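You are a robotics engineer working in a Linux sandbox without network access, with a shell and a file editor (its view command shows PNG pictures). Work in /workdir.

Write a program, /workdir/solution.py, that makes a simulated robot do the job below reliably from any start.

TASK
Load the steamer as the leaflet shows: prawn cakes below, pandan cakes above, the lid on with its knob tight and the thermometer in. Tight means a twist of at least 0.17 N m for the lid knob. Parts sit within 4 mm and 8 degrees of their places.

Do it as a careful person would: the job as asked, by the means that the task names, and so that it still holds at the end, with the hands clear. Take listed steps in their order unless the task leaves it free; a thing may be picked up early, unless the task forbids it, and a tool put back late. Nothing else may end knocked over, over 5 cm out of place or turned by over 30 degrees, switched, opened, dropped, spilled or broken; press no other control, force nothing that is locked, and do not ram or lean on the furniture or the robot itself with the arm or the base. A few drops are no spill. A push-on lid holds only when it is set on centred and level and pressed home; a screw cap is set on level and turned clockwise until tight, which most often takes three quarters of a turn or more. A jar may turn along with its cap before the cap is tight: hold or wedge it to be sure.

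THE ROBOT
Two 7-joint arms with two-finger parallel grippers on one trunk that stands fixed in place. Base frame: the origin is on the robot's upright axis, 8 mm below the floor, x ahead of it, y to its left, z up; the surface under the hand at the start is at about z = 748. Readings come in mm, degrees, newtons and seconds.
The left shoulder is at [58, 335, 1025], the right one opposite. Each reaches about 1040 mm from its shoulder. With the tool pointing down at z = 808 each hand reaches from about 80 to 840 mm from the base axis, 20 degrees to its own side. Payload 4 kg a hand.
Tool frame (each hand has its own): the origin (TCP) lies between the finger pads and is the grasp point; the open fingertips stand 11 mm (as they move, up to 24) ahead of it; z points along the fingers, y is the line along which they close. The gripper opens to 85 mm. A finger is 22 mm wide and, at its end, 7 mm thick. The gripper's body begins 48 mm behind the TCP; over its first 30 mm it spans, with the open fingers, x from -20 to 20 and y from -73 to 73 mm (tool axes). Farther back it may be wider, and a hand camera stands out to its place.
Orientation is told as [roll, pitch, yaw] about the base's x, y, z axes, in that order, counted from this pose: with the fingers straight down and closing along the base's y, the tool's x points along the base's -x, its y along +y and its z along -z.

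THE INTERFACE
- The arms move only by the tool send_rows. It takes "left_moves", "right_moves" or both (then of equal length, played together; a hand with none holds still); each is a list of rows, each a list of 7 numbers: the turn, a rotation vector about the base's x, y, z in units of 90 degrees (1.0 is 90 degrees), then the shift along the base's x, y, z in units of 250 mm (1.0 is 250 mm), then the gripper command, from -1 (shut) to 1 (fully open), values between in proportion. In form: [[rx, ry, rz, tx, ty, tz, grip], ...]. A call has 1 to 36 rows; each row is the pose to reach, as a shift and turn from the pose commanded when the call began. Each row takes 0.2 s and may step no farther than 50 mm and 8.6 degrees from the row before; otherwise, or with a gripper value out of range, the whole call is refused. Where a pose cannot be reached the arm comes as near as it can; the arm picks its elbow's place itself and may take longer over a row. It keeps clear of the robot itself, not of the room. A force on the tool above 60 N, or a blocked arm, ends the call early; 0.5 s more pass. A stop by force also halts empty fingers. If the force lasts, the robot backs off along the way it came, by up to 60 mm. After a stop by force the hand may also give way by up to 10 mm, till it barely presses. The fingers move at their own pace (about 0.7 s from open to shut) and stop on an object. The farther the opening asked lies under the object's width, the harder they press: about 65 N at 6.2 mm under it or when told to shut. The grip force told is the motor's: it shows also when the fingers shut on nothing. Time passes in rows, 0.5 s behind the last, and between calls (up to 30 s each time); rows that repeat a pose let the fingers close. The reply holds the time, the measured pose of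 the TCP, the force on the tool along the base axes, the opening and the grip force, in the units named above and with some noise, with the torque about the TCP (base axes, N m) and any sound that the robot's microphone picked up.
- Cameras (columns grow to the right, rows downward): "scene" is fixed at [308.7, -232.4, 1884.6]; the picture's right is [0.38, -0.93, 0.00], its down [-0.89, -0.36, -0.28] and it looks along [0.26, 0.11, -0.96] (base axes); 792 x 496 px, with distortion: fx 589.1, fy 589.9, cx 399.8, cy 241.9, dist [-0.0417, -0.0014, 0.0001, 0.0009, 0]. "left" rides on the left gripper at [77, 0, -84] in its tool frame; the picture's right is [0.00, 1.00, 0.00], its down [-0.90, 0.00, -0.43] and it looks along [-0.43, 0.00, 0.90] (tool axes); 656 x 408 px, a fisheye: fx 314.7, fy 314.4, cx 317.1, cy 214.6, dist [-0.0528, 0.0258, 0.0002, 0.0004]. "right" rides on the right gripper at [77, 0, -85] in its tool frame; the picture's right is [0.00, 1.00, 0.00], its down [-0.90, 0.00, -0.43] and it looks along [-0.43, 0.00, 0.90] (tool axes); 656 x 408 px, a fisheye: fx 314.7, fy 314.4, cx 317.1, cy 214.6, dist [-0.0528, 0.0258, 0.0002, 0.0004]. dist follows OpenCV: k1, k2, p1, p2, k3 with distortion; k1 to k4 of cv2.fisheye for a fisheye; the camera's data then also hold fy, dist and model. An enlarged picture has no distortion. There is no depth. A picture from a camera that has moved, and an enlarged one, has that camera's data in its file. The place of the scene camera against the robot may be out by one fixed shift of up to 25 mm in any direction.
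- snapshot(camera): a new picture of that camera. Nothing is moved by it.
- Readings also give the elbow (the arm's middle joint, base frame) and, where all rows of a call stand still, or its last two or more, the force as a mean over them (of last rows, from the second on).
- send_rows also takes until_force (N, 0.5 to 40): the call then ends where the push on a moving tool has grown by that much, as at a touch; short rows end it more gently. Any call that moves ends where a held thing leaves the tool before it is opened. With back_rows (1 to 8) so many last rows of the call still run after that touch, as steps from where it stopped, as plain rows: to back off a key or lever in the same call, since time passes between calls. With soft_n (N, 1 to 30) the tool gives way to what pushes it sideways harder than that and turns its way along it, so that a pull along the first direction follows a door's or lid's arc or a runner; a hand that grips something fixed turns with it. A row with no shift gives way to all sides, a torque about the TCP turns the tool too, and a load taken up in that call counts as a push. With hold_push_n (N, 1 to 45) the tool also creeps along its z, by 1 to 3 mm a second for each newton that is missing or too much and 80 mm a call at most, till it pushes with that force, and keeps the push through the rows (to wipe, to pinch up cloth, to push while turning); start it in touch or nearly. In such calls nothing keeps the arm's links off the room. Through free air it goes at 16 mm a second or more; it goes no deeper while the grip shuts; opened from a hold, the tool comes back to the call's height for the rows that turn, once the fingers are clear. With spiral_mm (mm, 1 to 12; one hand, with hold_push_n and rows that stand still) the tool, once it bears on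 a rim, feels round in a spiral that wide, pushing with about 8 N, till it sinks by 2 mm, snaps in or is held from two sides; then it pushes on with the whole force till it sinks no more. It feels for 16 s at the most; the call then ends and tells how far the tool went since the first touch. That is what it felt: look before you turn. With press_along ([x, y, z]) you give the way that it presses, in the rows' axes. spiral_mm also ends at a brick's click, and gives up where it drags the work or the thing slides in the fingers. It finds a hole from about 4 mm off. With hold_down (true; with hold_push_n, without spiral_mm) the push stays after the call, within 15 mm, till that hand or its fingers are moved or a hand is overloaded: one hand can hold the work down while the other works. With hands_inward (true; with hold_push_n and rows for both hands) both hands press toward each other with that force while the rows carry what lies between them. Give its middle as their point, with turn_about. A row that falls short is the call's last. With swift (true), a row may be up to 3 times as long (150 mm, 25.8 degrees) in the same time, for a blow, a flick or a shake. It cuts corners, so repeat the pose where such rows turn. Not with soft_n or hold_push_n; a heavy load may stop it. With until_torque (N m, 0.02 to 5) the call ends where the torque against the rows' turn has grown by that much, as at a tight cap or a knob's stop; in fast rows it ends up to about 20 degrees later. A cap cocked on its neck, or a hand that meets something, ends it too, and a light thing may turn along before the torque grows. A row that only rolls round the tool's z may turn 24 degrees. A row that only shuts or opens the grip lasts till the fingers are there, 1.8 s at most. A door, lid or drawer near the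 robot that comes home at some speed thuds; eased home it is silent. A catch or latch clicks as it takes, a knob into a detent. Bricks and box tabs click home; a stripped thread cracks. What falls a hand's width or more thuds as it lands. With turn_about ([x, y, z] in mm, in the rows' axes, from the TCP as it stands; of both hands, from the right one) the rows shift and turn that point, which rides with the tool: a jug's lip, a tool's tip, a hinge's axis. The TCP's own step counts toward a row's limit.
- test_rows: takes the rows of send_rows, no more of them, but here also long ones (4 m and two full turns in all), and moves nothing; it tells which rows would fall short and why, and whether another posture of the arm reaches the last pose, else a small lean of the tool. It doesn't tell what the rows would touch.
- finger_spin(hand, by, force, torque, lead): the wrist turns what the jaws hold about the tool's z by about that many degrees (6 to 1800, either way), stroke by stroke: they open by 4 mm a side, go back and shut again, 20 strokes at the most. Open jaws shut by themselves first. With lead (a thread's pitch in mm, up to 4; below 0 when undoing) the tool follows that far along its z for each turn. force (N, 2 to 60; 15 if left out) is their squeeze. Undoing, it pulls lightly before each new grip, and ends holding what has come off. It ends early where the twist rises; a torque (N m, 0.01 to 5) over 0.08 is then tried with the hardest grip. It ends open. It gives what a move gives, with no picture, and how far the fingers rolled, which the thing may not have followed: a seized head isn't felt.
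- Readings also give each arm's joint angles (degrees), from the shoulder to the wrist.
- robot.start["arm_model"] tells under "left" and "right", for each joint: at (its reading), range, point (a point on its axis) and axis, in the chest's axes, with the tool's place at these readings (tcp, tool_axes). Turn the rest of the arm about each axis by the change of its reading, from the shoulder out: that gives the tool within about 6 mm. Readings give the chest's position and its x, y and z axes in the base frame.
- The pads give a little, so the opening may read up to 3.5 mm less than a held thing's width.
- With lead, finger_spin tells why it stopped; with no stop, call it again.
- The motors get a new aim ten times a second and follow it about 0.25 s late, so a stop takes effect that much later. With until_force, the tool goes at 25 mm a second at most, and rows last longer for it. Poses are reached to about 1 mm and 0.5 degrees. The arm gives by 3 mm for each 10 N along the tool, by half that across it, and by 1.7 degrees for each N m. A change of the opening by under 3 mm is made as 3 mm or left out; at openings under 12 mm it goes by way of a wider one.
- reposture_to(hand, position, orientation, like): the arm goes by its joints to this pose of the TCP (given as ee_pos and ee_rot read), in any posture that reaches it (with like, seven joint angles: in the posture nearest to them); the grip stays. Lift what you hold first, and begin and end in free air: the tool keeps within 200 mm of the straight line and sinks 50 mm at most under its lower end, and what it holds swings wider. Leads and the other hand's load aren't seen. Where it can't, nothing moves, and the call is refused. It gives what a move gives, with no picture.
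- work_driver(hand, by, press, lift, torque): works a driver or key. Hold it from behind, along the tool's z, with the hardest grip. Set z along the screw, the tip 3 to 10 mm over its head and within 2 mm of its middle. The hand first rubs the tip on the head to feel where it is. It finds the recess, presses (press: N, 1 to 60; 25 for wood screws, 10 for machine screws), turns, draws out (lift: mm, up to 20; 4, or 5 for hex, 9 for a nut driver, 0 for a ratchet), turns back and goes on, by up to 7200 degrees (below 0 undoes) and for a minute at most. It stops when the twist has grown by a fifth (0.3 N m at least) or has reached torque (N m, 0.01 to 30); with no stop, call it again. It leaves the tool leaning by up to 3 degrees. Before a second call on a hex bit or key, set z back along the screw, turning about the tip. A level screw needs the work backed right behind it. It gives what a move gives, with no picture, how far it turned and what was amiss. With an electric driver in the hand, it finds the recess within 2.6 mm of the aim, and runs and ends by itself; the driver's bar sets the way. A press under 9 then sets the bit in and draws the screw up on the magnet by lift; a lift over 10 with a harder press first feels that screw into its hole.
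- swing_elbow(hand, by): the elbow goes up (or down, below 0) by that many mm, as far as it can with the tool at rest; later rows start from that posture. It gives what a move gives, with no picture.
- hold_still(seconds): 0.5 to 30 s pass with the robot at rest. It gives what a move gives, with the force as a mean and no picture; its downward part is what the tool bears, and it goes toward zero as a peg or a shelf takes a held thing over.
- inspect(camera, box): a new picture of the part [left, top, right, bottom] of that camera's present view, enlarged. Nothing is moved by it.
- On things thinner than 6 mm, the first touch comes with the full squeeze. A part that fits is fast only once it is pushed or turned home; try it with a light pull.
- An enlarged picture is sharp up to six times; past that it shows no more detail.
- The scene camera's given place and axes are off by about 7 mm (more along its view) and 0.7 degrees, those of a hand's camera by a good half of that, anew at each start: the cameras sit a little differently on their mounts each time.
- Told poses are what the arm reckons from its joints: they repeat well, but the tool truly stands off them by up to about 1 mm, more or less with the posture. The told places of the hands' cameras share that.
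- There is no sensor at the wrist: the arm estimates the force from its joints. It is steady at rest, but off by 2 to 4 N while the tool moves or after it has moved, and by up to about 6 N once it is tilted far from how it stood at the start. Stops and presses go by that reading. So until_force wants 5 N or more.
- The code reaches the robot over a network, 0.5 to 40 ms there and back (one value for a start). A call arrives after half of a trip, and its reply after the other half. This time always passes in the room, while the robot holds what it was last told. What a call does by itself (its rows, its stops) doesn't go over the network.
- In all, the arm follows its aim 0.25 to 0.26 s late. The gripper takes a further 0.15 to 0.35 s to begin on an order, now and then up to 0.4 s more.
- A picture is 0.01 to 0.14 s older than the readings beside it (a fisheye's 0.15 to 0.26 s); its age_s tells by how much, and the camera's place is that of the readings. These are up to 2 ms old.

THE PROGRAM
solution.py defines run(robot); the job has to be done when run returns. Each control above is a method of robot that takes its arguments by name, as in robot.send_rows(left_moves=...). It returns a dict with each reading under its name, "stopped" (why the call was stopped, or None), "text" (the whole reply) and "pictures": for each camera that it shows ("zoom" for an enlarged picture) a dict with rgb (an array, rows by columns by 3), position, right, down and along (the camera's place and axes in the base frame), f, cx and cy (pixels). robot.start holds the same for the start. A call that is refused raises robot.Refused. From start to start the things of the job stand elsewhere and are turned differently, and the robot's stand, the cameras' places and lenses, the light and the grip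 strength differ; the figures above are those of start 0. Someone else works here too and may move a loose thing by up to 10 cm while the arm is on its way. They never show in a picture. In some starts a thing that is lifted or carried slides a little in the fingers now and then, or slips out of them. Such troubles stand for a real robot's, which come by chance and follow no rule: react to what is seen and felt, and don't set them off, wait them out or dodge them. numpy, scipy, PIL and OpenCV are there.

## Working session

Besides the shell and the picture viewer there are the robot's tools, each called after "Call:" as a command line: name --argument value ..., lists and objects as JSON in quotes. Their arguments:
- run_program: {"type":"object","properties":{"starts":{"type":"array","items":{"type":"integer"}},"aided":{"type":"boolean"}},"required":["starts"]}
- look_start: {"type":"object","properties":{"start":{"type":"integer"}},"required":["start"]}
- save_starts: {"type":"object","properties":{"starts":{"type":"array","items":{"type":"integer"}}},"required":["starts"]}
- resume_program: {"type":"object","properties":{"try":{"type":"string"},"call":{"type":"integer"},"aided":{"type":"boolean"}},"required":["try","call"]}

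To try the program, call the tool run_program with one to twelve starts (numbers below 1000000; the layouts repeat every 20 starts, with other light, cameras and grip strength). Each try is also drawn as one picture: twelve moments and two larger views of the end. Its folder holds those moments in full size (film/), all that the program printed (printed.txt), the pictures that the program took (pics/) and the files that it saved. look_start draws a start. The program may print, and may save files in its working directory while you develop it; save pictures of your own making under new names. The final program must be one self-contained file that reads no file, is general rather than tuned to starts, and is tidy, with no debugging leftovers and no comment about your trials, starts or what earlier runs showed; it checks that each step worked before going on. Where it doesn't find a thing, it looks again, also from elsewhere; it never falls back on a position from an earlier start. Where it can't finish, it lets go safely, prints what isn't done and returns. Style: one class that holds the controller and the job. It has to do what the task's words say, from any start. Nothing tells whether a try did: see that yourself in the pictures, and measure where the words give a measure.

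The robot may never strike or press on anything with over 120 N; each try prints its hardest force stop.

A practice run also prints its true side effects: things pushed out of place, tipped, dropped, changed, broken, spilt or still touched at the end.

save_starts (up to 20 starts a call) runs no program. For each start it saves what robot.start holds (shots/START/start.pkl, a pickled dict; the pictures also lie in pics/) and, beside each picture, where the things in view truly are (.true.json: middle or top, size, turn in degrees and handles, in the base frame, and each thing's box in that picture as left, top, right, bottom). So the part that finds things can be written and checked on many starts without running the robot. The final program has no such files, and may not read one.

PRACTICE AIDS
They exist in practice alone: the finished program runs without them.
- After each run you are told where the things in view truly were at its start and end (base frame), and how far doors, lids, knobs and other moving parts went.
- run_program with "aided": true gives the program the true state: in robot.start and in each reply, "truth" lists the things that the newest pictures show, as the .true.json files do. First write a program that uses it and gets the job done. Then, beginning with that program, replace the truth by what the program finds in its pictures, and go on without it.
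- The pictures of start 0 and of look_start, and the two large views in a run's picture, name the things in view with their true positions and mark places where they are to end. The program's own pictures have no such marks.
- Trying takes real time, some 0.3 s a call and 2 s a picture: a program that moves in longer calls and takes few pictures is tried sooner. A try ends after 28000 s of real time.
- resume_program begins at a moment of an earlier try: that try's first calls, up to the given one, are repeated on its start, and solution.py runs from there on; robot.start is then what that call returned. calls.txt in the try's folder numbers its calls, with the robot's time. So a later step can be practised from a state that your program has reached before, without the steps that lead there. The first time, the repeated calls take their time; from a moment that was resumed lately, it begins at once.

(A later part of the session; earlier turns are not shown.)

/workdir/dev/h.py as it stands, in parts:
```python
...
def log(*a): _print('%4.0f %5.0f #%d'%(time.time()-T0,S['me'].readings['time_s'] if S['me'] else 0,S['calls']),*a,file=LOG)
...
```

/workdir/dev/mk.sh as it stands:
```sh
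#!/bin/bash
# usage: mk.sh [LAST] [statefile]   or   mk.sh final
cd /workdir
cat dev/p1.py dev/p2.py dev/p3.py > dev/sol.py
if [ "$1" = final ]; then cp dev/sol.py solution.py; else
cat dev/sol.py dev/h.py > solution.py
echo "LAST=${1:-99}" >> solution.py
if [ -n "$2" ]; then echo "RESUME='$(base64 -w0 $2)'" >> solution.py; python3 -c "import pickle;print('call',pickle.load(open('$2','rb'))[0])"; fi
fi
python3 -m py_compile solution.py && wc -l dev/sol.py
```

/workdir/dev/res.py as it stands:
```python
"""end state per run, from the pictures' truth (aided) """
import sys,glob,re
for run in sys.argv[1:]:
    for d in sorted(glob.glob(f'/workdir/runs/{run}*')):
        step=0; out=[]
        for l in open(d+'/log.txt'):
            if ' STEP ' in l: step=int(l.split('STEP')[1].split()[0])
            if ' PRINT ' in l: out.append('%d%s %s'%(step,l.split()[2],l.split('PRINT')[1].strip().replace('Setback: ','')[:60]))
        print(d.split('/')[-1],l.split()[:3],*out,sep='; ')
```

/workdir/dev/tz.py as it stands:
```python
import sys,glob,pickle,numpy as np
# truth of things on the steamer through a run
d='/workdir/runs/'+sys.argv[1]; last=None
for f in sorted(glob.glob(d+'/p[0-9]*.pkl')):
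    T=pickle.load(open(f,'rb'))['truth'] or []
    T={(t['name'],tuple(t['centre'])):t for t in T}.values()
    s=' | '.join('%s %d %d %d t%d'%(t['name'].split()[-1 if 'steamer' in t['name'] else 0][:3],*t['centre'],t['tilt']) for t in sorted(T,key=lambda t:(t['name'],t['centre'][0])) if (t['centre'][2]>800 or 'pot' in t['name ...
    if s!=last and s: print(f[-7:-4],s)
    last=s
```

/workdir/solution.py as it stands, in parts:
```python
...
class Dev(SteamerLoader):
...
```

```bash
cd /workdir && python3 dev/res.py 035; cd dev; for s in 309 310; do python3 tz.py 035_start$s pandan,prawn,pot | grep -E 't[1-9]' | head -2 | cut -c1-330; done; cd ..; for s in 309 310; do grep -E ' STEP | PIC ' runs/035_start$s/log.txt | awk '/STEP/{s=$5;next} s!=l{printf "step %s pic %s; ", s,$5; l=s}'; echo; done
```

```text
035_start300; ['862', '738', '#421']; 5#152 the upper tier slipped out of the right hand; 5#153 stopped in row 1 (right hand): the held thing left the tool;; 12#421 The steamer is loaded.
035_start301; ['890', '740', '#430']; 12#430 The steamer is loaded.
035_start303; ['1036', '848', '#512']; 6#196 the pandan cake 9 slipped out of the left hand; 6#201 stopped in row 14 (left hand): the held thing left the tool;; 6#224 the pandan cake 9 does not sit in its hole; 12#512 The steamer is loaded.
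035_start304; ['1125', '831', '#505']; 9#394 stopped in row 2 (left hand): the held thing left the tool; ; 12#505 The steamer is loaded.
035_start305; ['958', '702', '#420']; 12#420 The steamer is loaded.
035_start307; ['1063', '854', '#506']; 11#423 the thermometer does not go into its place; 11#471 the thermometer does not go into its place; 12#506 The steamer is loaded.
035_start308; ['1153', '820', '#497']; 5#143 the upper tier is not where it was; 9#411 stopped in row 2 (left hand): the held thing left the tool; ; 12#497 The steamer is loaded.
035_start309; ['992', '773', '#445']; 6#178 the pandan cake 2 is not where it was; 12#445 The steamer is loaded.
035_start310; ['873', '745', '#427']; 4#84 the prawn cake 5 is not where it was; 12#427 The steamer is loaded.
035_start311; ['860', '741', '#438']; 11#431 the lid is not to be seen on the steamer; 12#438 The steamer is loaded.
035_start312; ['895', '752', '#453']; 3#54 the lower tier is not where it was; 12#453 The steamer is loaded.
035_start317; ['934', '760', '#438']; 12#438 The steamer is loaded.
065 pan 553 -72 865 t0 | pan 584 -18 920 t1 | pan 595 -118 865 t0 | pra 553 -72 827 t0 | pra 584 -18 827 t0 | pra 595 -118 827 t0 | pra 645 -31 827 t0 | pra 653 -93 827 t0 | pot 606 -67 777 t0
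066 pan 553 -72 865 t0 | pan 583 -18 920 t1 | pan 595 -118 865 t0 | pra 553 -72 827 t0 | pra 584 -18 827 t0 | pra 595 -118 827 t0 | pra 645 -31 827 t0 | pra 653 -93 827 t0 | pot 606 -67 777 t0
100 pan 377 -3 856 t0 | pan 411 49 858 t17 | pan 418 -50 856 t0 | pan 469 36 856 t0 | pan 473 -26 859 t39 | pra 378 -4 818 t0 | pra 407 50 818 t0 | pra 418 -50 818 t0 | pra 470 38 820 t13 | pra 475 -23 818 t0 | pot 432 2 768 t0
step 1 pic 7; step 2 pic 13; step 3 pic 22; step 4 pic 27; step 5 pic 47; step 6 pic 52; step 7 pic 76; step 8 pic 83; step 9 pic 94; step 10 pic 97; step 11 pic 99; 
step 1 pic 7; step 2 pic 13; step 3 pic 25; step 4 pic 30; step 5 pic 54; step 6 pic 59; step 7 pic 79; step 8 pic 87; step 9 pic 97; step 10 pic 100; step 11 pic 101; 
```

```bash
cd /workdir/dev; python3 tz.py 035_start309 pandan,pot | tail -4 | cut -c1-230; python3 tz.py 035_start310 pandan,pot | tail -4 | cut -c1-230; cd ..; cat > dev/tg.sh <<'EOF'
#!/bin/bash
# tightening log, short
awk "/STEP 9 /{f=1} /STEP 11 /{f=0} f" runs/$1/log.txt | grep -v PIC | sed -E 's/^ *[0-9]+ +[0-9]+ //; s/ +/ /g; s/\[ /[/g; s/ \]/]/g; s/ j \[[^]]*\]//; s/round_knob/rk/; s/ l0 / /; s/\. / /g; s/\.\]/]/g; s/move<set_opening/so/' | cut -c1-${2:-150}
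EOF
chmod +x dev/tg.sh; dev/tg.sh 035_start310 | grep -v ' so '
```

```text
075 pan 553 -72 865 t0 | pan 584 -18 865 t0 | pan 595 -118 865 t0 | pan 645 -30 865 t0 | pan 652 -92 865 t0 | pot 606 -67 777 t0
097 pan 556 -77 867 t34 | pan 586 -20 865 t0 | pan 605 -118 867 t37 | pan 648 -31 865 t0 | pan 656 -92 865 t0 | pot 606 -67 777 t0
098 pan 554 -77 867 t34 | pan 584 -20 865 t0 | pan 603 -118 867 t37 | pan 646 -31 865 t0 | pan 654 -92 865 t0 | pot 606 -67 777 t0
114 pan 554 -77 867 t34 | pan 584 -20 865 t0 | pan 602 -118 868 t28 | pan 646 -31 865 t0 | pan 654 -92 865 t0 | pot 606 -67 777 t0
076 pan 380 -4 856 t0 | pan 411 50 911 t0 | pan 422 -50 856 t0 | pan 471 38 856 t0 | pan 479 -24 856 t0 | pot 433 2 768 t0
078 pan 380 -4 856 t0 | pan 411 51 856 t0 | pan 422 -50 856 t0 | pan 471 38 856 t0 | pan 479 -24 856 t0 | pot 433 2 768 t0
096 pan 380 -4 856 t0 | pan 411 50 856 t0 | pan 422 -50 856 t0 | pan 471 38 856 t0 | pan 479 -24 856 t0 | pot 433 2 768 t0
100 pan 377 -3 856 t0 | pan 411 49 858 t17 | pan 418 -50 856 t0 | pan 469 36 856 t0 | pan 473 -26 859 t39 | pot 432 2 768 t0
#302 STEP 9 tighten
#303 r travel<look_down [401.1 10.6 1052] h-18 l25 e [0.3 0.5 -0.6] 0.3 F [1.9 -1.1 1.7] M0.06 o 85.2 0.0 
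#304 locate look_closely steamer lid [431.2 0.9 875.5] yaw -84.2 tilt 0.4 score 0.82 ERR [-0 -0 1.5] yaw -0.2 ttilt 0
#305 r travel<park [520 -407.4 971] h0 e [0 0.5 -0.2] 0.2 F [1.8 -0.4 1.2] M0.10 o 85.2 0.0 
#306 l travel<tighten [430.4 1.1 970.9] h-142 e [-0.8 0.2 0.2] 0.3 F [0.7 -1.6 2.5] M0.09 o 48.3 0.0 
#307 l rk<knob_offset [430.4 1.1 971.1] h-142 e [-0.8 0.2 0.4] 0.3 F [0.7 -1.6 2.5] M0.08 o 48.3 0.0 GIVE [0 0.3] 1.9 S0
#308 fit knob_offset lid knob [429.3 0.3 919.7] yaw 0.0 tilt 0.0 score 0.82 ERR [-1.7 -0.7 1.7] yaw 0.0 ttilt 0
#310 l rk<knob_offset [430.8 1.3 970.4] h58 e [-0.4 0.4 -0.3] 0.5 F [0.4 -1.8 2.3] M0.22 o 48.3 0.1 GIVE [0 0.3] 1.2 S0
#311 fit knob_offset lid knob [431.5 1.3 919.7] yaw 0.0 tilt 0.0 score 0.87 ERR [0.5 0.3 1.7] yaw 0.0 ttilt 0
#312 r travel<tighten [438.2 -66.4 946.5] h-84 l55 e [0.1 1.1 -0.1] 0.1 F [2.1 0.8 1.4] M0.37 o 24.0 0.0 
#313 r move<tighten [438.2 -67.7 924.2] h-84 l55 e [0.1 -0.2 -0.4] 0.2 F [1.9 -0.3 0.8] M0.33 o 24.0 0.1 
#314 l rk<tighten [430 1.7 950.4] h58 e [-0.4 0.9 -0.3] 0.4 F [0.4 -1.2 2.6] M0.35 o 48.3 0.0 GIVE [0.1 0.1] 1.9 S0
#317 l rk<tighten [430.4 0.9 951] h48 e [0 0.1 0.8] 0.4 F [0 -0.1 4] M0.23 o 34.8 19.9 GIVE [0 0.1] 1.9 S0
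#318 l rk<stroke [429.8 1.3 952.2] h48 e [-0.6 0.5 -1.4] 0.5 F [1.5 -0.6 -0.6] M0.18 o 34.8 20.0 GIVE [0.1 0.1] 1.9 S10
#319 l rk<stroke [430.9 1.7 953.6] h-142 e [0.5 0.9 -0] 0.4 F [0.1 -0.7 -0.3] M0.10 o 34.8 20.2 GIVE [0.2 -0.1] 1.9 S10
#320 l rk<tighten [429.9 1.2 950.6] h-142 e [-0.5 0.4 0.5] 0.3 F [1.1 -1.5 2.9] M0.05 o 34.8 20.7 GIVE [0.1 0.1] 2.2 S200
#323 l rk<tighten [429.4 0.8 950.5] h58 e [-1 0 0.4] 0.3 F [1 -1.1 0.6] M0.03 o 44.1 0.0 GIVE [0.1 -0] 2.1 S200
#325 l rk<tighten [430.1 1.1 950.6] h48 e [-0.3 0.3 1] 0.4 F [0.3 -1 2.7] M0.23 o 34.8 17.7 GIVE [0 0.1] 2.0 S200
#326 l rk<stroke [430 1.2 952.2] h48 e [-0.4 0.4 -0.9] 0.5 F [0.4 -0.7 -2.3] M0.13 o 34.8 17.5 GIVE [0.1 0.1] 1.9 S210
#327 l rk<stroke [431.3 2.3 952.9] h-142 e [0.9 1.5 -0.2] 0.6 F [0 -1 -0.4] M0.16 o 34.8 17.4 GIVE [0.2 -0] 0.7 S210
#328 l rk<tighten [430 1.6 949.8] h-142 e [-0.4 0.8 0.2] 0.5 F [-0.9 -1 2.9] M0.12 o 34.8 17.7 GIVE [0.1 0.1] 1.0 S400
#331 l rk<tighten [429.7 1 950.5] h58 e [-0.7 0.2 0.9] 0.2 F [1.1 -1.6 0.2] M0.04 o 44.4 0.1 GIVE [0 0.1] 1.4 S400
#333 l rk<tighten [430.4 1.4 949.4] h48 e [0 0.6 0.3] 0.1 F [0.1 -1.3 1.2] M0.01 o 34.8 17.5 GIVE [0 -0] 1.0 S400
#334 l rk<stroke [430.2 1.5 951.5] h48 e [-0.2 0.7 -1] 0.4 F [1 -1.5 -1.8] M0.01 o 34.8 17.6 GIVE [0.2 -0] 1.3 S410
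#335 l rk<stroke [431.1 2 951.7] h-142 e [0.7 1.2 -0.8] 0.3 F [1.6 -0.4 -2.3] M0.21 o 34.8 17.7 GIVE [0.3 -0.2] 1.7 S410
#336 l rk<tighten [430.2 1 949.4] h-142 e [-0.2 0.2 0.4] 0.3 F [1.5 -2.7 0.8] M0.14 o 34.8 17.5 GIVE [0 0.1] 1.8 S600
#339 l rk<tighten [429.3 1 949.4] h58 e [-1.1 0.2 0.4] 0.4 F [0.7 -0.6 1.3] M0.24 o 44.1 0.1 GIVE [0 -0] 1.6 S600
#341 l rk<tighten [429.8 1.1 949.1] h48 e [-0.6 0.3 0.6] 0.3 F [0.4 -0.9 4] M0.13 o 34.5 17.7 GIVE [0 -0] 1.7 S600
#342 l rk<stroke [429.9 1.2 951.3] h48 e [-0.5 0.4 -0.7] 0.4 F [0.7 -0.9 -1.4] M-0.02 o 34.5 18.4 GIVE [0.1 -0] 1.7 S610
#343 l rk<stroke [430.4 1.4 951] h-142 e [0 0.6 -1] 0.3 F [1.4 -1 -0.2] M0.11 o 34.5 17.6 GIVE [0 -0] -0.2 S610
#344 l rk<tighten [429.8 1.3 948.4] h-142 e [-0.6 0.5 -0] 0.3 F [0.6 -1.3 1.2] M0.25 o 34.5 18.2 GIVE [0 -0] -0.1 S800
#347 l rk<tighten [429.7 1.5 947.8] h58 e [-0.7 0.7 -0.6] 0.3 F [-0.2 -1.4 1.1] M0.12 o 44.1 0.2 GIVE [0 -0] 0.4 S800
#349 l rk<stroke [429.6 1.3 950.4] h58 e [-0.8 0.5 -1] 0.2 F [0.1 -1.6 -1.5] M0.11 o 34.8 17.6 GIVE [0.1 -0] 0.5 S800
#351 l rk<stroke [430.3 1.4 951] h-142 e [-0.1 0.6 -0.4] 0.2 F [0.1 -0.2 -1] M0.11 o 34.8 17.5 GIVE [0.1 -0.1] 1.2 S800
#352 l rk<tighten [429.8 0.6 948.7] h-142 e [-0.6 -0.2 0.8] 0.2 F [0.1 -0.7 2.5] M0.18 o 34.8 17.4 GIVE [0 -0] 1.5 S1000
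#355 l rk<tighten [429.7 0.5 947.9] h58 e [-0.7 -0.3 0] 0.2 F [0.7 -1.4 1.9] M0.25 o 44.1 0.0 GIVE [0 -0] 1.5 S1000
#357 l rk<stroke [429.6 1.4 950] h58 e [-0.8 0.6 -0.9] 0.4 F [1 -1.4 -1] M0.15 o 34.8 17.8 GIVE [0.1 -0] 1.6 S1000
#359 l rk<stroke [430.5 1.4 950.2] h-142 e [0.1 0.6 -0.7] 0.4 F [0.3 -1.5 -1.1] M0.17 o 34.8 18.1 GIVE [0.1 -0.2] 1.5 S1000
#360 l rk<tighten [430.3 1.2 947.2] h-142 e [-0.1 0.4 -0.1] 0.4 F [-0.2 -1.6 0.4] M0.22 o 34.8 17.7 GIVE [0.1 -0] 2.0 S1200
#363 l rk<tighten [429.4 0.3 946.8] h58 e [-1 -0.5 -0.5] 0.4 F [0.1 -1.6 0.2] M0.28 o 43.5 0.1 GIVE [0 -0] 1.8 S1200
#365 l rk<stroke [429.6 1.2 949.7] h58 e [-0.8 0.4 -0.6] 0.5 F [1 -2.2 -2.1] M0.02 o 34.5 17.4 GIVE [0.1 -0] 1.8 S1200
#367 l rk<stroke [430.6 1.7 949.9] h-142 e [0.2 0.9 -0.4] 0.6 F [-0.6 -1.6 -0.1] M0.14 o 34.5 17.9 GIVE [0.1 -0.1] 2.7 S1200
#368 l rk<tighten [430 1.7 946.7] h-142 e [-0.4 0.9 -0.1] 0.4 F [0 -1.8 2.3] M0.16 o 34.5 17.5 GIVE [0 -0] 2.9 S1400
#371 l rk<tighten [429.7 1.5 946.3] h58 e [-0.7 0.7 -0.5] 0.4 F [0 -0.9 0.4] M0.19 o 44.4 0.0 GIVE [0 -0.1] 3.0 S1400
#373 l rk<stroke [430 1.2 948.9] h58 e [-0.4 0.4 -0.9] 0.4 F [0.1 -0.5 -2.7] M0.09 o 34.5 17.7 GIVE [0.1 -0] 3.4 S1400
#374 l rk<stroke [430.5 1.4 949.3] h54 e [-0.2 0.9 -0.5] 0.5 F [1 -1.3 -2.6] M0.01 o 34.5 17.6 GIVE [-0.1 0.1] 3.2 S1400
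#375 l rk<stroke [430.4 0.2 948.9] h50 e [-0.2 0.1 -0.9] 0.5 F [1 -1.1 -0.6] M0.14 o 34.5 17.2 GIVE [0 -0.1] 3.4 S1404
#376 l rk<stroke [430.5 1.1 949.2] h46 e [-0.1 0.6 -0.6] 0.7 F [1.5 -1.4 -1.5] M0.34 o 34.5 17.6 GIVE [-0.2 0.2] 3.0 S1408
#377 l rk<stroke [430 1.1 949] h43 e [-0.5 0.8 -0.7] 0.7 F [1.8 -1 -0.7] M0.17 o 34.5 17.3 GIVE [-0.3 0.1] 2.8 S1412
#378 l rk<stroke [431 0.7 949] h39 e [0.2 0.6 -0.7] 0.7 F [2.4 -1 -0.8] M0.21 o 34.5 17.4 GIVE [-0.2 -0.2] 1.7 S1416
#379 l rk<stroke [430.3 1.4 948.8] h35 e [-0.1 1.3 -0.9] 0.3 F [3 -1.1 -0.8] M0.24 o 34.5 17.2 GIVE [-0.4 0.2] 0.8 S1419
#380 l rk<stroke [430.3 0.7 949.1] h32 e [-0.2 1 -0.6] 0.7 F [3.4 -0.3 -1.1] M0.16 o 34.5 17.5 GIVE [-0.5 -0.4] -0.2 S1423
#381 l rk<stroke [430.9 0.9 949] h28 e [0.4 1.1 -0.7] 0.9 F [3.4 -1.3 -1] M0.15 o 34.5 17.6 GIVE [-0.9 0.2] -0.8 S1426
#382 l rk<stroke [431 0.8 949] h25 e [0.8 1.1 -0.7] 0.6 F [2.6 -2.3 -1.7] M0.21 o 34.5 17.0 GIVE [-0.9 -0.1] -0.8 S1430
#383 l rk<stroke [430.6 0.4 949.4] h22 e [0.8 0.7 -0.3] 0.9 F [3.6 -0.2 -1.6] M0.19 o 34.5 17.7 GIVE [-1.1 -0.2] -1.1 S1433
#384 l rk<stroke [430.2 0.8 949.2] h19 e [0.6 0.8 -0.5] 0.7 F [3.4 -0.8 -0.4] M0.14 o 34.5 17.8 GIVE [-1 -0.1] -0.9 S1436
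#385 l rk<stroke [431.3 1.3 949.6] h16 e [1.5 1.3 -0.1] 0.8 F [3.5 -1.8 -0.7] M0.37 o 34.5 17.4 GIVE [-1.8 1] -0.3 S1439
#386 l rk<stroke [431.5 1.2 949.7] h14 e [2.4 1.6 0] 1.2 F [5.1 -0.6 0.3] M0.53 o 34.5 17.0 GIVE [-2.9 1.2] -2.8 S1442
#387 l rk<stroke [431.1 1.5 949.6] h17 e [0.7 0.7 -0.1] 0.6 F [4.4 -1.9 0.3] M0.37 o 34.5 17.7 GIVE [-1.6 0.9] -0.7 S1444
#388 l rk<tighten [431.3 1.5 948.8] h17 e [0.9 0.7 2.1] 0.4 F [4 -1.6 4.6] M0.38 o 34.5 17.3 GIVE [-1.8 0.8] -0.8 S1441
#391 l move<tighten [429.8 1.4 966.7] h17 e [-0.6 0.6 0] 0.2 F [1.2 -2.1 -1.2] M0.06 o 43.5 0.0 
#392 r move<tighten [437.9 -67.3 944.5] h-84 l55 e [-0.2 0.2 -0.1] 0.2 F [2.8 2 1.1] M0.48 o 30.0 0.0 
#392 STEP 10 straighten_lid
#393 l unwind<park [519.7 221.2 1110.2] h0 e [-0.3 1.2 0.2] 0.2 F [-0.6 -2.3 0.3] M0.03 o 43.5 0.0 
#395 l travel<park [519.7 412 970.2] h0 e [-0.3 -0.1 -1] 0.4 F [0.8 -1.5 3.4] M0.33 o 43.5 0.2 
#396 r unwind<make_ready [520.3 -219.3 1109.6] h0 e [0.3 0.7 -0.4] 0.1 F [1.3 -1.9 0.1] M0.09 o 30.0 0.1 
#398 r travel<look_down [438 -30.5 1052.3] h102 l25 e [0.2 -0 -0.3] 0.4 F [0.7 -0.1 2] M0.18 o 85.2 0.1 
#399 locate look_closely steamer lid [433.4 1.3 875.4] yaw -86.8 tilt 0.7 score 0.87 ERR [0.2 0.5 1.4] yaw 0.2 ttilt 0
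```

```bash
cd /workdir; dev/tg.sh 035_start304 175 | grep -B9 -A14 -m1 'held thing'; echo; dev/tg.sh 035_start308 175 | grep -B6 -A7 -m1 'held thing'; cd dev; for s in 304 308; do python3 tz.py 035_start$s pot,lid,tier | tail -8 | cut -c1-170; done
```

```text
#385 l rk<stroke [562.4 -25.9 957] h-42 e [2 6.4 1] 1.1 F [2.4 8.5 3.9] M0.32 o 34.3 20.0 GIVE [-1.3 -2] -4.6 S1504
#386 l rk<stroke [562.4 -25.4 956.8] h-44 e [2.1 6.9 0.8] 1.4 F [3.9 9.6 3.4] M0.35 o 34.3 18.7 GIVE [-1.2 -2.1] -4.4 S1506
#387 l rk<stroke [562.3 -24.6 956.9] h-46 e [2.1 7.7 0.9] 1.3 F [3.2 10 3.4] M0.34 o 34.3 18.5 GIVE [-1.2 -2] -4.5 S1508
#388 l rk<stroke [563.1 -24.7 957] h-49 e [3 7.6 1] 1.4 F [4.2 10.2 3.3] M0.32 o 34.3 18.7 GIVE [-1.2 -2.2] -4.8 S1511
#389 l rk<stroke [563.4 -24.5 956.8] h-51 e [3.9 7.8 0.8] 1.6 F [5 10.4 3.5] M0.42 o 34.3 19.2 GIVE [-1.3 -2.1] -4.5 S1513
#390 l rk<stroke [561.3 -25.1 956.8] h-54 e [2.6 7.2 0.8] 1.1 F [3.5 10.8 2.8] M0.20 o 33.3 17.6 GIVE [-0.9 -1.6] -3.1 S1516
#391 l rk<stroke [561.7 -25.2 956.9] h-57 e [2.3 7.1 0.9] 1.0 F [1.8 9.5 3.5] M0.17 o 32.3 18.8 GIVE [-0.6 -1.6] -2.6 S1518
#392 l rk<stroke [561.5 -27.2 955.9] h-60 e [1.7 5.1 -0.1] 0.7 F [4.3 6.1 2.2] M0.18 o 32.0 17.8 GIVE [0 -0.5] -0.8 S1521
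#393 l rk<stroke [562.4 -27.3 956] h-64 e [2.1 5 -0] 0.7 F [4.8 7.7 3.7] M0.23 o 31.7 31.6 GIVE [-0.1 -0.6] -0.9 S1524
#394 l rk<stroke [561.1 -27.3 956.8] h-66 l1 e [0.9 5 0.8] 1.9 F [0.3 -0.7 2.4] M0.01 o 28.7 7.1 stopped in row 2 (left hand): the held thing left the tool; the commanded pose
#394 PRINT Setback: stopped in row 2 (left hand): the held thing left the tool; the commanded pose is now the measured one
#394 TRACE ['persist', 'tighten', 'stroke', 'rk', 'play', 'play'] stopped in row 2 (left hand): the held thing left the tool; the commanded pose is now the measured one
#395 l so [561.6 -26.8 957] h-66 l1 e [0.5 0.5 0.2] 0.0 F [1.7 -1.2 2.1] M-0.02 o 37.3 0.0 
#396 l move<let_go [561.8 -26.5 986.7] h-66 l1 e [0.7 0.8 -0.1] 0.1 F [0.2 0.5 2.6] M-0.12 o 37.3 0.1 
#396 TRACE ['persist', 'tighten', 'stroke', 'rk', 'play', 'play'] stopped in row 2 (left hand): the held thing left the tool; the commanded pose is now the measured one
#397 r so [574 -95.9 932] h-80 l55 e [-0.2 -0.3 1.1] 0.5 F [0.2 -0.4 -1.7] M-0.22 o 26.1 0.1 
#398 r move<let_go [573.6 -96.1 961.5] h-80 l55 e [-0.6 -0.5 0.6] 0.6 F [0.8 0.4 -0.5] M-0.17 o 26.1 0.0 
#399 l travel<park [520.7 338.4 978] h0 e [0.7 0.3 0.4] 0.4 F [1.3 -0.3 1.4] M0.07 o 37.3 0.2 
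#400 r unwind<make_ready [519.5 -220 1111.1] h0 e [-0.5 0 1.1] 0.5 F [-0.3 0.1 -0.4] M-0.09 o 26.1 0.0 
#402 r travel<look_down [547.4 -55.9 1059.6] h61 l25 e [0.4 0.1 0.7] 0.3 F [1.5 -0.5 -0.1] M-0.02 o 85.1 0.0 
#403 locate look_closely steamer lid [577.5 -42.8 885.5] yaw -98.8 tilt 0.4 score 0.72 ERR [4.7 2.2 1.5] yaw -5.8 ttilt 6
#404 r travel<park [520 -438.5 977.9] h0 e [0 0.8 0.3] 0.3 F [-0.8 0.5 0.6] M0.00 o 85.1 0.1 
#405 l travel<tighten [578.4 -42.8 977] h-136 e [0.9 0 -0] 0.3 F [2.7 -0.3 2.8] M0.18 o 47.9 0.0 
#406 l rk<knob_offset [578.1 -42.7 973.4] h-136 e [0.6 0.1 0.4] 0.3 F [1.7 -0.9 1.6] M0.12 o 47.9 0.0 GIVE [0 1] -0.1 S1528

#405 l rk<stroke [525.1 -105.1 958.1] h-62 e [3.8 3.6 -0.4] 1.2 F [5.9 2.5 0] M0.55 o 34.4 19.7 GIVE [-2.1 0.8] -5.6 S1516
#406 l rk<stroke [521.8 -107.2 957.8] h-63 e [1 1.8 -0.7] 0.1 F [3.3 2.5 0.3] M0.23 o 32.9 13.3 GIVE [1 0.2] -0.2 S1518
#407 l rk<stroke [523.7 -106.8 958.4] h-67 e [1 1 -0.1] 0.3 F [0.6 1.9 0.6] M0.10 o 32.5 15.1 GIVE [-0.1 0.7] -0.3 S1520
#408 l rk<stroke [524.3 -105.4 958.4] h-71 e [1.1 1.6 -0.1] 0.4 F [1.7 0.5 -0.6] M0.18 o 31.5 15.3 GIVE [-0 0.6] -0.3 S1524
#409 l rk<stroke [525.3 -105.6 958.9] h-75 e [2 1.4 0.4] 0.5 F [1.6 2.9 0.1] M0.09 o 31.2 16.1 GIVE [-0.1 0.4] -0.6 S1528
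#410 l rk<stroke [523.8 -105.5 958.8] h-79 e [1 1.5 0.3] 0.3 F [2.1 0.6 -0.8] M-0.01 o 29.3 4.7 GIVE [0.6 0.2] 0.5 S1532
#411 l rk<stroke [524.3 -105.2 958.5] h-83 e [1.1 1.8 -0] 0.3 F [1.8 2.3 0.2] M0.01 o 27.9 1.1 stopped in row 2 (left hand): the held thing left the tool; the commanded pose i
#411 PRINT Setback: stopped in row 2 (left hand): the held thing left the tool; the commanded pose is now the measured one
#411 TRACE ['persist', 'tighten', 'stroke', 'rk', 'play', 'play'] stopped in row 2 (left hand): the held thing left the tool; the commanded pose is now the measured one
#412 l so [524.2 -105.4 958.6] h-83 e [-0.1 -0.2 0.1] 0.0 F [1.3 -0.9 0.8] M0.02 o 35.9 0.0 
#413 l move<let_go [524.5 -104.5 988.6] h-83 e [0.2 0.7 0.1] 0.1 F [0.7 -0.3 -0.2] M-0.01 o 35.9 0.0 
#413 TRACE ['persist', 'tighten', 'stroke', 'rk', 'play', 'play'] stopped in row 2 (left hand): the held thing left the tool; the commanded pose is now the measured one
#414 r so [523.5 -174.8 934] h-91 l55 e [0.3 0.4 0.6] 0.3 F [0.4 -2.7 -1.3] M0.32 o 27.2 0.1 
#415 r move<let_go [523.2 -175.1 964.2] h-91 l55 e [-0 0.1 0.8] 0.4 F [1.8 -1.9 -2.2] M0.37 o 27.2 0.1 
079 lid 563 -29 906 t0 | pot 565 -29 774 t0 | tie 564 -29 827 t0 | tie 564 -29 865 t0
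087 lid 563 -30 963 t0 | lid 563 -29 906 t0 | pot 565 -29 774 t0 | tie 564 -29 827 t0 | tie 564 -29 865 t0
089 lid 563 -29 936 t0 | lid 563 -29 906 t0 | pot 565 -29 774 t0 | tie 564 -29 827 t0 | tie 564 -29 865 t0
093 lid 570 -45 936 t6 | lid 573 -45 910 t6 | pot 567 -41 774 t0 | tie 567 -46 865 t0 | tie 568 -43 827 t0
096 lid 571 -44 935 t7 | lid 574 -43 910 t7 | pot 567 -41 774 t0 | tie 567 -46 865 t0 | tie 568 -43 827 t0
097 lid 570 -43 936 t6 | lid 572 -42 910 t6 | pot 567 -41 774 t0 | tie 567 -46 865 t0 | tie 568 -44 827 t0
098 lid 568 -42 936 t6 | lid 569 -40 910 t6 | pot 567 -41 774 t0 | tie 567 -45 865 t0 | tie 568 -43 827 t0
114 lid 568 -41 936 t7 | lid 569 -39 910 t7 | pot 567 -41 774 t0 | tie 567 -45 865 t0 | tie 568 -43 827 t0
082 lid 525 -107 929 t0 | pot 526 -107 778 t0 | tie 525 -106 831 t0 | tie 525 -107 869 t0
083 lid 524 -107 910 t0 | pot 526 -107 778 t0 | tie 525 -106 831 t0 | tie 525 -107 869 t0
099 lid 523 -106 966 t0 | lid 524 -107 910 t0 | pot 526 -107 778 t0 | tie 525 -106 831 t0 | tie 525 -107 869 t0
101 lid 524 -106 940 t0 | lid 524 -106 910 t0 | pot 526 -107 778 t0 | tie 525 -106 831 t0 | tie 525 -107 869 t0
105 lid 528 -125 936 t0 | lid 528 -125 910 t0 | pot 527 -119 778 t0 | tie 528 -121 831 t0 | tie 528 -124 869 t0
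108 lid 529 -124 936 t0 | lid 529 -124 910 t0 | pot 527 -119 778 t0 | tie 528 -122 831 t0 | tie 528 -124 869 t0
109 lid 531 -120 936 t0 | lid 531 -120 910 t0 | pot 528 -118 778 t0 | tie 528 -119 831 t0 | tie 530 -121 869 t0
110 lid 530 -118 936 t0 | lid 530 -118 910 t0 | pot 528 -118 778 t0 | tie 528 -119 831 t0 | tie 530 -120 869 t0
```

```bash
cd /workdir; dev/tg.sh 035_start304 125 | grep -v ' so ' | sed -n '5,62p' | sed 's/ l rk<[a-z_]*//'; echo;  dev/tg.sh 035_start308 125 | grep -E ' S1(2..|[34]..|50.)$' | sed 's/ l rk<[a-z_]*//'| awk 'NR<6 || NR%2'
```

```text
#280 l travel<tighten [561.4 -28.6 976.8] h-136 e [-0.9 -0.7 -0.2] 0.3 F [0.9 -0.8 0.5] M0.13 o 48.5 0.1 
#281 [561.4 -28.5 977.2] h-136 e [-0.9 -0.6 0.2] 0.3 F [0.9 -0.9 0.6] M0.13 o 48.5 0.1 GIVE [-0.2 -0.1] -0.5
#282 fit knob_offset lid knob [561.5 -29.6 926.1] yaw 0.0 tilt 0.0 score 0.72 ERR [-1.5 -0.6 2.1] yaw 0.0 ttilt 0
#284 [561.2 -27.9 977.1] h64 e [-1.1 0 0.1] 0.6 F [1.5 1.2 0] M-0.06 o 48.5 0.0 GIVE [-0.1 0.1] -0.7 S0
#285 fit knob_offset lid knob [563 -27.1 926.1] yaw 0.0 tilt 0.0 score 0.93 ERR [0 1.9 2.1] yaw 0.0 ttilt 0
#286 r travel<tighten [574.1 -96.3 953] h-80 l55 e [-0.1 -0.7 0.1] 0.6 F [1 0.2 0.3] M-0.05 o 24.1 0.0 
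#287 r move<tighten [574.5 -96.2 931.1] h-80 l55 e [0.3 -0.6 0.2] 0.5 F [0.5 0.4 -0.8] M-0.03 o 24.1 0.0 
#288 [561.3 -28.3 956.8] h64 e [-1 0 -0.2] 0.7 F [0.1 -0.8 2.9] M0.09 o 48.5 0.1 GIVE [0.3 -0.6] 0.6 S0
#291 [561.5 -28.4 957.2] h54 e [-0.8 -0.1 0.7] 0.5 F [0.5 -0.8 5.9] M-0.02 o 34.6 19.0 GIVE [0.2 -0.6] 0.6 S0
#292 [561.8 -28.6 958.9] h54 e [-0.5 -0.3 -1.1] 0.5 F [0.8 -0.8 0.8] M-0.12 o 34.6 18.7 GIVE [0.3 -0.6] 0.5 S10
#293 [561.8 -28.5 958.9] h-136 e [-0.5 -0.2 -1.1] 0.2 F [3.4 -0.5 0.2] M0.03 o 34.6 18.8 GIVE [0.3 -0.7] 0.1 S10
#294 [561.6 -28.7 956.6] h-136 e [-0.7 -0.4 0.1] 0.3 F [3.7 -0.1 2.5] M-0.12 o 34.6 18.9 GIVE [0.3 -0.6] 0.6 S20
#297 [561.2 -28.9 956.2] h64 e [-1.1 -0.6 -0.3] 0.5 F [0.4 -0.9 1.2] M-0.09 o 43.9 0.0 GIVE [0.3 -0.6] 0.6 S200
#299 [561.7 -28.4 956.5] h54 e [-0.6 -0.1 0.5] 0.3 F [-0.9 -1.1 5.1] M0.10 o 34.3 17.9 GIVE [0.2 -0.6] 0.6 S200
#300 [561.5 -28.1 958.8] h54 e [-0.8 0.2 -0.7] 0.3 F [1.1 -0.8 0.9] M-0.02 o 34.3 18.6 GIVE [0.3 -0.7] 0.3 S210
#301 [561.7 -28.3 958.9] h-136 e [-0.6 0 -0.6] 0.5 F [3.6 0 -1.5] M-0.11 o 34.3 18.6 GIVE [0 -0.7] 0.4 S210
#302 [561.6 -28.2 956] h-136 e [-0.7 0.1 0.1] 0.3 F [0.9 -0.5 3.1] M0.00 o 34.3 19.0 GIVE [0.2 -0.7] 1.0 S400
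#305 [561.6 -28.1 955.4] h64 e [-0.7 0.2 -0.5] 0.3 F [2.1 -1 1.3] M-0.06 o 44.6 0.1 GIVE [0.1 -0.7] 1.0 S400
#307 [562 -27.8 955.5] h54 e [-0.3 0.5 0.1] 0.5 F [2 -0.2 2.8] M-0.05 o 34.6 18.5 GIVE [0 -0.7] 0.5 S400
#308 [561.1 -28.8 957.7] h54 e [-1.2 -0.5 -1.2] 0.5 F [1.9 -0.8 0.5] M-0.10 o 34.6 19.4 GIVE [0.1 -0.7] 0.7 S410
#309 [562.2 -28.7 958.6] h-136 e [-0.1 -0.4 -0.3] 0.4 F [1.9 -0.9 -0.3] M-0.05 o 34.6 18.7 GIVE [0 -0.7] 0.5 S410
#310 [561.3 -28.7 955.2] h-136 e [-1 -0.4 -0.2] 0.4 F [1.7 0.2 2.7] M0.03 o 34.6 18.6 GIVE [0.2 -0.7] 1.0 S600
#313 [561.5 -28.6 955] h64 e [-0.8 -0.3 -0.4] 0.5 F [1.4 0.4 2.2] M-0.06 o 43.9 0.0 GIVE [0.1 -0.7] 1.0 S600
#315 [561.7 -28.5 955.1] h54 e [-0.6 -0.2 0.2] 0.5 F [1.8 0.8 2.3] M-0.04 o 34.0 18.4 GIVE [0 -0.7] 0.6 S600
#316 [561.5 -28.3 957.6] h54 e [-0.8 0 -0.8] 0.6 F [1.5 0.6 0.9] M-0.15 o 34.0 18.5 GIVE [0.2 -0.7] 1.0 S610
#317 [561.5 -28.9 957.5] h-136 e [-0.8 -0.6 -0.9] 0.3 F [0.8 -0.4 -0.3] M-0.12 o 34.0 18.3 GIVE [0.1 -0.9] 0.5 S6
#318 [562.1 -28.2 954.5] h-136 e [-0.2 0.1 -0.3] 0.3 F [1.1 -1.9 0.4] M0.00 o 34.0 18.5 GIVE [0.2 -0.7] 0.9 S800
#321 [560.9 -28.8 954] h64 e [-1.4 -0.5 -0.8] 0.5 F [1.5 -0.6 2.7] M0.07 o 43.9 0.0 GIVE [0.1 -0.7] 0.9 S800
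#323 [561.4 -27.8 956.6] h64 e [-0.9 0.5 -1.2] 0.8 F [2.6 -0.5 2] M-0.10 o 34.6 19.3 GIVE [0.1 -0.7] 0.9 S800
#325 [561.2 -28.8 957] h-136 e [-1.1 -0.5 -0.8] 0.6 F [2.7 1.1 -1.2] M0.08 o 34.6 19.1 GIVE [0 -0.9] 0.3 S800
#326 [561.1 -28.7 954.8] h-136 e [-1.2 -0.4 0.5] 0.6 F [3.4 -0.3 1.2] M-0.06 o 34.6 18.9 GIVE [0.1 -0.7] 0.8 S10
#329 [561.7 -28.7 954.5] h64 e [-0.6 -0.4 0.2] 0.5 F [1 -1.4 3] M-0.03 o 43.9 0.0 GIVE [0.1 -0.7] 0.9 S1000
#331 [561.5 -28.3 956.3] h64 e [-0.8 0 -1] 0.5 F [1.7 -0.8 -0.7] M-0.05 o 34.6 19.1 GIVE [0.1 -0.7] 0.9 S1000
#333 [561.9 -28.2 956.8] h-136 e [-0.4 0.1 -0.5] 0.4 F [3.1 -0.1 2.2] M0.09 o 34.6 19.0 GIVE [0 -0.6] -0.7 S1000
#334 [561.7 -28.3 954.2] h-136 e [-0.6 0 0.5] 0.4 F [0.4 0 4.8] M0.02 o 34.6 18.8 GIVE [0.2 -0.7] 0.1 S1200
#337 [561.7 -28.3 952.9] h64 e [-0.6 0 -0.8] 0.5 F [2.5 -1.6 2.4] M-0.07 o 44.9 0.0 GIVE [0.1 -0.6] -0.1 S1200
#339 [561.7 -28.3 955.8] h64 e [-0.6 0 -0.9] 0.7 F [2.4 0.3 0.3] M-0.03 o 34.0 19.2 GIVE [0.1 -0.7] -0.2 S1200
#341 [561.3 -28.1 956.7] h-136 e [-1 0.2 -0] 0.4 F [3.5 -0.4 1] M-0.03 o 34.0 18.9 GIVE [0.1 -0.7] 0.2 S1200
#342 [561.6 -28.4 952.7] h-136 e [-0.7 -0.1 -0.5] 0.3 F [1.9 0.7 0.9] M0.03 o 34.0 18.9 GIVE [0.1 -0.7] 0.3 S140
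#345 [561.3 -27.7 952.4] h64 e [-1 0.6 -0.8] 0.5 F [1 -0.4 2.3] M0.00 o 44.6 0.0 GIVE [0.1 -0.7] 0.2 S1400
#347 [561.3 -28.2 955.1] h64 e [-1 0.1 -1.1] 0.6 F [1.4 -0.1 -1.1] M-0.02 o 34.6 18.7 GIVE [0.1 -0.7] 0.1 S1400
#348 [561.9 -28.7 955.2] h60 e [-1 -0.3 -1] 0.5 F [3.4 0 -0.2] M-0.10 o 34.6 18.6 GIVE [-0.1 -0.7] -0.7 S1400
#349 [562.3 -28.4 955.3] h57 e [-0.9 -0.3 -0.8] 0.5 F [2.3 0.2 0.8] M0.06 o 34.6 19.0 GIVE [0.1 -1] -0.5 S1404
#350 [562.2 -28.3 955.3] h53 e [-0.9 -0.2 -0.8] 0.4 F [2.7 -0.6 0.9] M0.02 o 34.6 18.6 GIVE [0 -0.6] -0.6 S1408
#351 [562.8 -28.5 955.5] h49 e [-0.4 -0.4 -0.6] 0.4 F [1 -0.4 1.1] M-0.06 o 34.6 18.4 GIVE [-0.1 -0.6] -0.6 S1412
#352 [562.4 -28.3 955.8] h45 e [-0.4 -0.4 -0.3] 0.4 F [2.6 0.8 -0.1] M0.08 o 34.6 18.8 GIVE [-0.2 -0.8] -1.1 S141
#353 [562.4 -28 955.4] h41 e [-0.3 -0.1 -0.7] 0.6 F [4.5 -0.5 -0.3] M0.20 o 34.6 18.6 GIVE [-0.5 -0.6] -2.1 S1419
#354 [562.3 -28 955.6] h38 e [-0.3 0.2 -0.5] 0.5 F [3.6 -0.2 2.2] M0.12 o 34.6 19.0 GIVE [-0.3 -0.5] -1.5 S1423
#355 [563.1 -27.6 955.5] h34 e [0.5 0.8 -0.6] 0.4 F [4.9 0.8 0] M0.09 o 34.6 18.7 GIVE [-0.9 -0.1] -2.8 S1426
#356 [562.3 -28 955.8] h31 e [0.3 0.9 -0.3] 0.8 F [4.9 -1.2 1.7] M0.23 o 34.6 18.0 GIVE [-1.4 -0.2] -3.7 S1430
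#357 [562.8 -28.1 955.8] h29 e [0.9 1 -0.3] 0.5 F [5.3 0.9 0.9] M0.24 o 34.6 18.8 GIVE [-1.4 -0.3] -4.1 S1433
#358 [562.3 -27.8 956] h26 e [0.7 1.4 -0.1] 0.6 F [6.8 -0.9 0.2] M0.12 o 34.6 19.0 GIVE [-1.6 0] -4.2 S1435
#359 [562.6 -28.1 956.3] h24 e [1.1 1.5 0.2] 0.5 F [3.4 0.4 1.1] M0.08 o 34.6 19.7 GIVE [-1.7 -0.1] -4.3 S1438
#360 [562.3 -28.4 956.1] h22 e [1 1.3 0.1] 0.9 F [7 1.7 3.9] M0.23 o 34.6 19.3 GIVE [-1.7 -0.2] -4.6 S1440
#361 [562.2 -28.5 956] h20 e [0.9 1.2 -0] 0.4 F [6 1.5 0.6] M0.14 o 34.6 19.2 GIVE [-1.5 -0.4] -4.2 S1443
#362 [561.9 -28.6 956] h17 e [0.6 1 -0] 0.6 F [7.1 -0.8 1.5] M0.13 o 34.6 19.2 GIVE [-1.5 -0.2] -4.1 S1445
#363 [561.9 -28.7 955.8] h15 e [0.4 0.7 -0.2] 0.8 F [4.5 -1.1 2] M0.12 o 34.6 19.8 GIVE [-1.1 -0.2] -3.3 S1447
#364 [562.3 -28.8 956.1] h12 e [0.5 0.3 0.1] 0.5 F [4.6 0.5 2.2] M0.17 o 34.6 19.7 GIVE [-0.9 -0.2] -3.0 S1450

#360 [524.8 -105.1 956.3] h57 e [0.3 0.4 0.1] 0.2 F [1.7 -0.2 0.8] M0.01 o 44.1 0.1 GIVE [0.7 0.4] 1.1 S1200
#362 [524.8 -105 958.4] h57 e [0.3 0.5 -0.8] 0.2 F [0.7 -0.2 -0.9] M0.06 o 34.8 21.0 GIVE [0.7 0.3] 1.0 S1200
#364 [525.1 -105.1 958.7] h-143 e [0.6 0.4 -0.5] 0.3 F [0.5 0.2 -2.2] M0.11 o 34.8 20.8 GIVE [0.7 0.2] 1.2 S1200
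#368 [525 -106 955.3] h57 e [0.5 -0.5 -0.4] 0.2 F [2.7 0 0.4] M-0.04 o 44.5 0.0 GIVE [0.7 0.3] 1.5 S1400
#370 [525.1 -104.9 957.9] h57 e [0.6 0.6 -0.8] 0.2 F [0.1 -0.2 -1.4] M0.03 o 34.8 23.7 GIVE [0.8 0.3] 1.9 S1400
#372 [524.2 -105.9 958.3] h49 e [0.6 0.4 -0.3] 0.3 F [1.5 0.4 -0.7] M0.06 o 34.8 23.4 GIVE [0.7 0.5] 1.8 S1404
#374 [524.8 -104.9 958.5] h41 e [1.1 0.6 -0.1] 0.3 F [2.5 -0.4 -1.4] M0.10 o 34.8 23.7 GIVE [0.7 0.4] 1.1 S1412
#376 [524.5 -105.4 958.3] h33 e [0.7 0.4 -0.3] 0.2 F [1.7 0.3 -1.5] M-0.01 o 34.8 23.8 GIVE [0.7 0.4] 1.4 S1420
#378 [524.8 -105.8 958.2] h25 e [1.1 0.1 -0.4] 0.2 F [1.8 0.5 -2.1] M0.15 o 34.8 23.5 GIVE [0.7 0.3] 1.3 S1428
#380 [525 -105.5 957.9] h17 e [1.4 0 -0.7] 0.3 F [0.6 -0.5 -0.6] M-0.05 o 34.8 23.0 GIVE [0.5 0.5] 0.7 S1436
#382 [524.9 -105.8 958.2] h9 e [1.6 0.5 -0.3] 0.2 F [1.8 -0.7 -0.5] M0.03 o 34.8 24.3 GIVE [-0 0.5] -0.4 S1444
#384 [524.4 -105.5 958.4] h1 e [1.2 0.5 -0.1] 0.2 F [4.5 0.3 -1] M0.00 o 34.8 23.7 GIVE [-0 0.5] -1.0 S1452
#386 [523.8 -105.4 958.3] h-7 e [0.4 0.8 -0.2] 0.4 F [1.6 0.6 0.9] M0.14 o 34.4 22.5 GIVE [-0 0.3] -1.2 S1460
#388 [524.1 -105.2 958.4] h-15 e [0.2 1 -0.1] 0.6 F [1 1.4 0.1] M-0.01 o 34.0 19.4 GIVE [0.1 0.3] -0.2 S1467
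#390 [525.2 -105.9 958.6] h-23 e [1.4 0.4 0.1] 0.4 F [0.8 2 -0.1] M0.22 o 33.6 19.0 GIVE [-0.3 0.2] -1.4 S1475
#392 [525.4 -105.2 958.9] h-29 e [2.3 0.9 0.4] 0.7 F [4.4 0.7 0.4] M0.32 o 34.4 18.7 GIVE [-1.7 1.1] -4.6 S1483
#394 [525.1 -104.6 959.2] h-33 e [3.3 2.2 0.7] 0.9 F [7.7 1.4 0.2] M0.43 o 34.8 20.0 GIVE [-1.9 1.1] -5.2 S1488
#396 [524.3 -104.5 959.3] h-37 e [3.4 3.6 0.8] 1.2 F [6.8 3.3 0.6] M0.56 o 34.8 21.2 GIVE [-2 0.6] -5.6 S1492
#398 [524.6 -104.7 959.3] h-42 e [3.9 4.5 0.8] 1.1 F [5.7 4.9 2.4] M0.42 o 34.8 21.6 GIVE [-1.4 -0.2] -5.3 S1496
#400 [524.4 -105.8 959] h-47 e [3.1 3.7 0.5] 1.0 F [4.3 3.8 0.8] M0.26 o 34.8 22.8 GIVE [-0.8 -0.4] -3.6 S1501
#402 [524.1 -105.6 959] h-53 e [2.7 3.4 0.5] 1.0 F [5.9 2.8 0.4] M0.40 o 34.8 22.8 GIVE [-0.7 0.1] -2.8 S1506
```

```bash
cd /workdir; cat > dev/x3.py <<'EOF'

_play=Dev.play
def play(s,h,stops,*a,**k):
    try: return _play(s,h,stops,*a,**k)
    finally:
        if S.get('step') in (9,10) and h=='left':
            s.robot.snapshot(camera='left'); T=S['truth']
            T={(t['name'],tuple(t['centre'])):t for t in T}.values()
            log('TRUTH',' | '.join('%d %d %d %d t%d'%(*t['centre'],t['yaw'],t['tilt']) for t in sorted(T,key=lambda t:t['centre'][2]) if t['name'] in('steamer pot','steamer tier','steamer lid','lid knob')),[t['tilt'] for t in T if 'cake' in t['name']],'S%.0f'%s.screwed,s.opening[h])
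Dev.play=play
EOF
dev/mk.sh 10 runs/035_start310/state9.pkl && cat dev/x3.py >> solution.py
```

```text
call 302
1257 dev/sol.py
```

Call:
resume_program --try "035_start310" --call 302 --aided true

```text
start 310: the program ran to its end; ended at 690 s after 171 calls; force stops 0; side effects: none; picture: runs/036_start310/film.png
truly, at the start (base frame, mm): steamer pot middle [433.0, 2.0, 768.0], turned 96.0 degrees; steamer tier middle [581.0, 265.0, 753.0], turned -86.0 degrees; prawn rice cake middle [389.0, 381.0, 743.0], turned -162.0 degrees; prawn rice cake middle [326.0, 296.0, 743.0], turned -107.0 degrees; prawn rice cake middle [379.0, 149.0, 743.0], turned -82.0 degrees; prawn rice cake middle [436.0, 313.0, 743.0], turned -79.0 degrees; prawn rice cake middle [316.0, 447.0, 743.0], turned -1.0 degrees; steamer tier middle [592.0, -206.0, 753.0], turned -80.0 degrees; pandan rice cake middle [476.0, 461.0, 743.0], turned 110.0 degrees; pandan rice cake middle [324.0, 215.0, 743.0], turned 73.0 degrees; pandan rice cake middle [409.0, 223.0, 743.0], turned -84.0 degrees; pandan rice cake middle [366.0, -152.0, 743.0], turned 156.0 degrees; pandan rice cake middle [431.0, -258.0, 743.0], turned -33.0 degrees; steamer lid middle [463.0, -508.0, 756.0], turned 180.0 degrees; thermometer middle [758.0, -352.0, 741.0], turned -19.0 degrees; lid knob middle [715.0, -496.0, 742.0], turned -126.0 degrees
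truly, at the end (base frame, mm): steamer pot middle [433.0, 2.0, 768.0], turned 96.0 degrees; steamer tier middle [431.0, 1.0, 821.0], turned -84.0 degrees; steamer tier middle [433.0, 1.0, 859.0], turned -85.0 degrees; steamer lid middle [434.0, 1.0, 900.0], turned -88.0 degrees; thermometer middle [758.0, -352.0, 741.0], turned -19.0 degrees; lid knob middle [434.0, 1.0, 926.0], turned -81.0 degrees; thermometer rest middle [623.0, -428.0, 747.0], turned -85.0 degrees; slotted steel die middle [452.0, -696.0, 740.0], turned -85.0 degrees; wooden cradle middle [586.0, -783.0, 738.0], turned -85.0 degrees; brass die middle [456.0, -786.0, 740.0], turned -85.0 degrees
The steamer is loaded.
```

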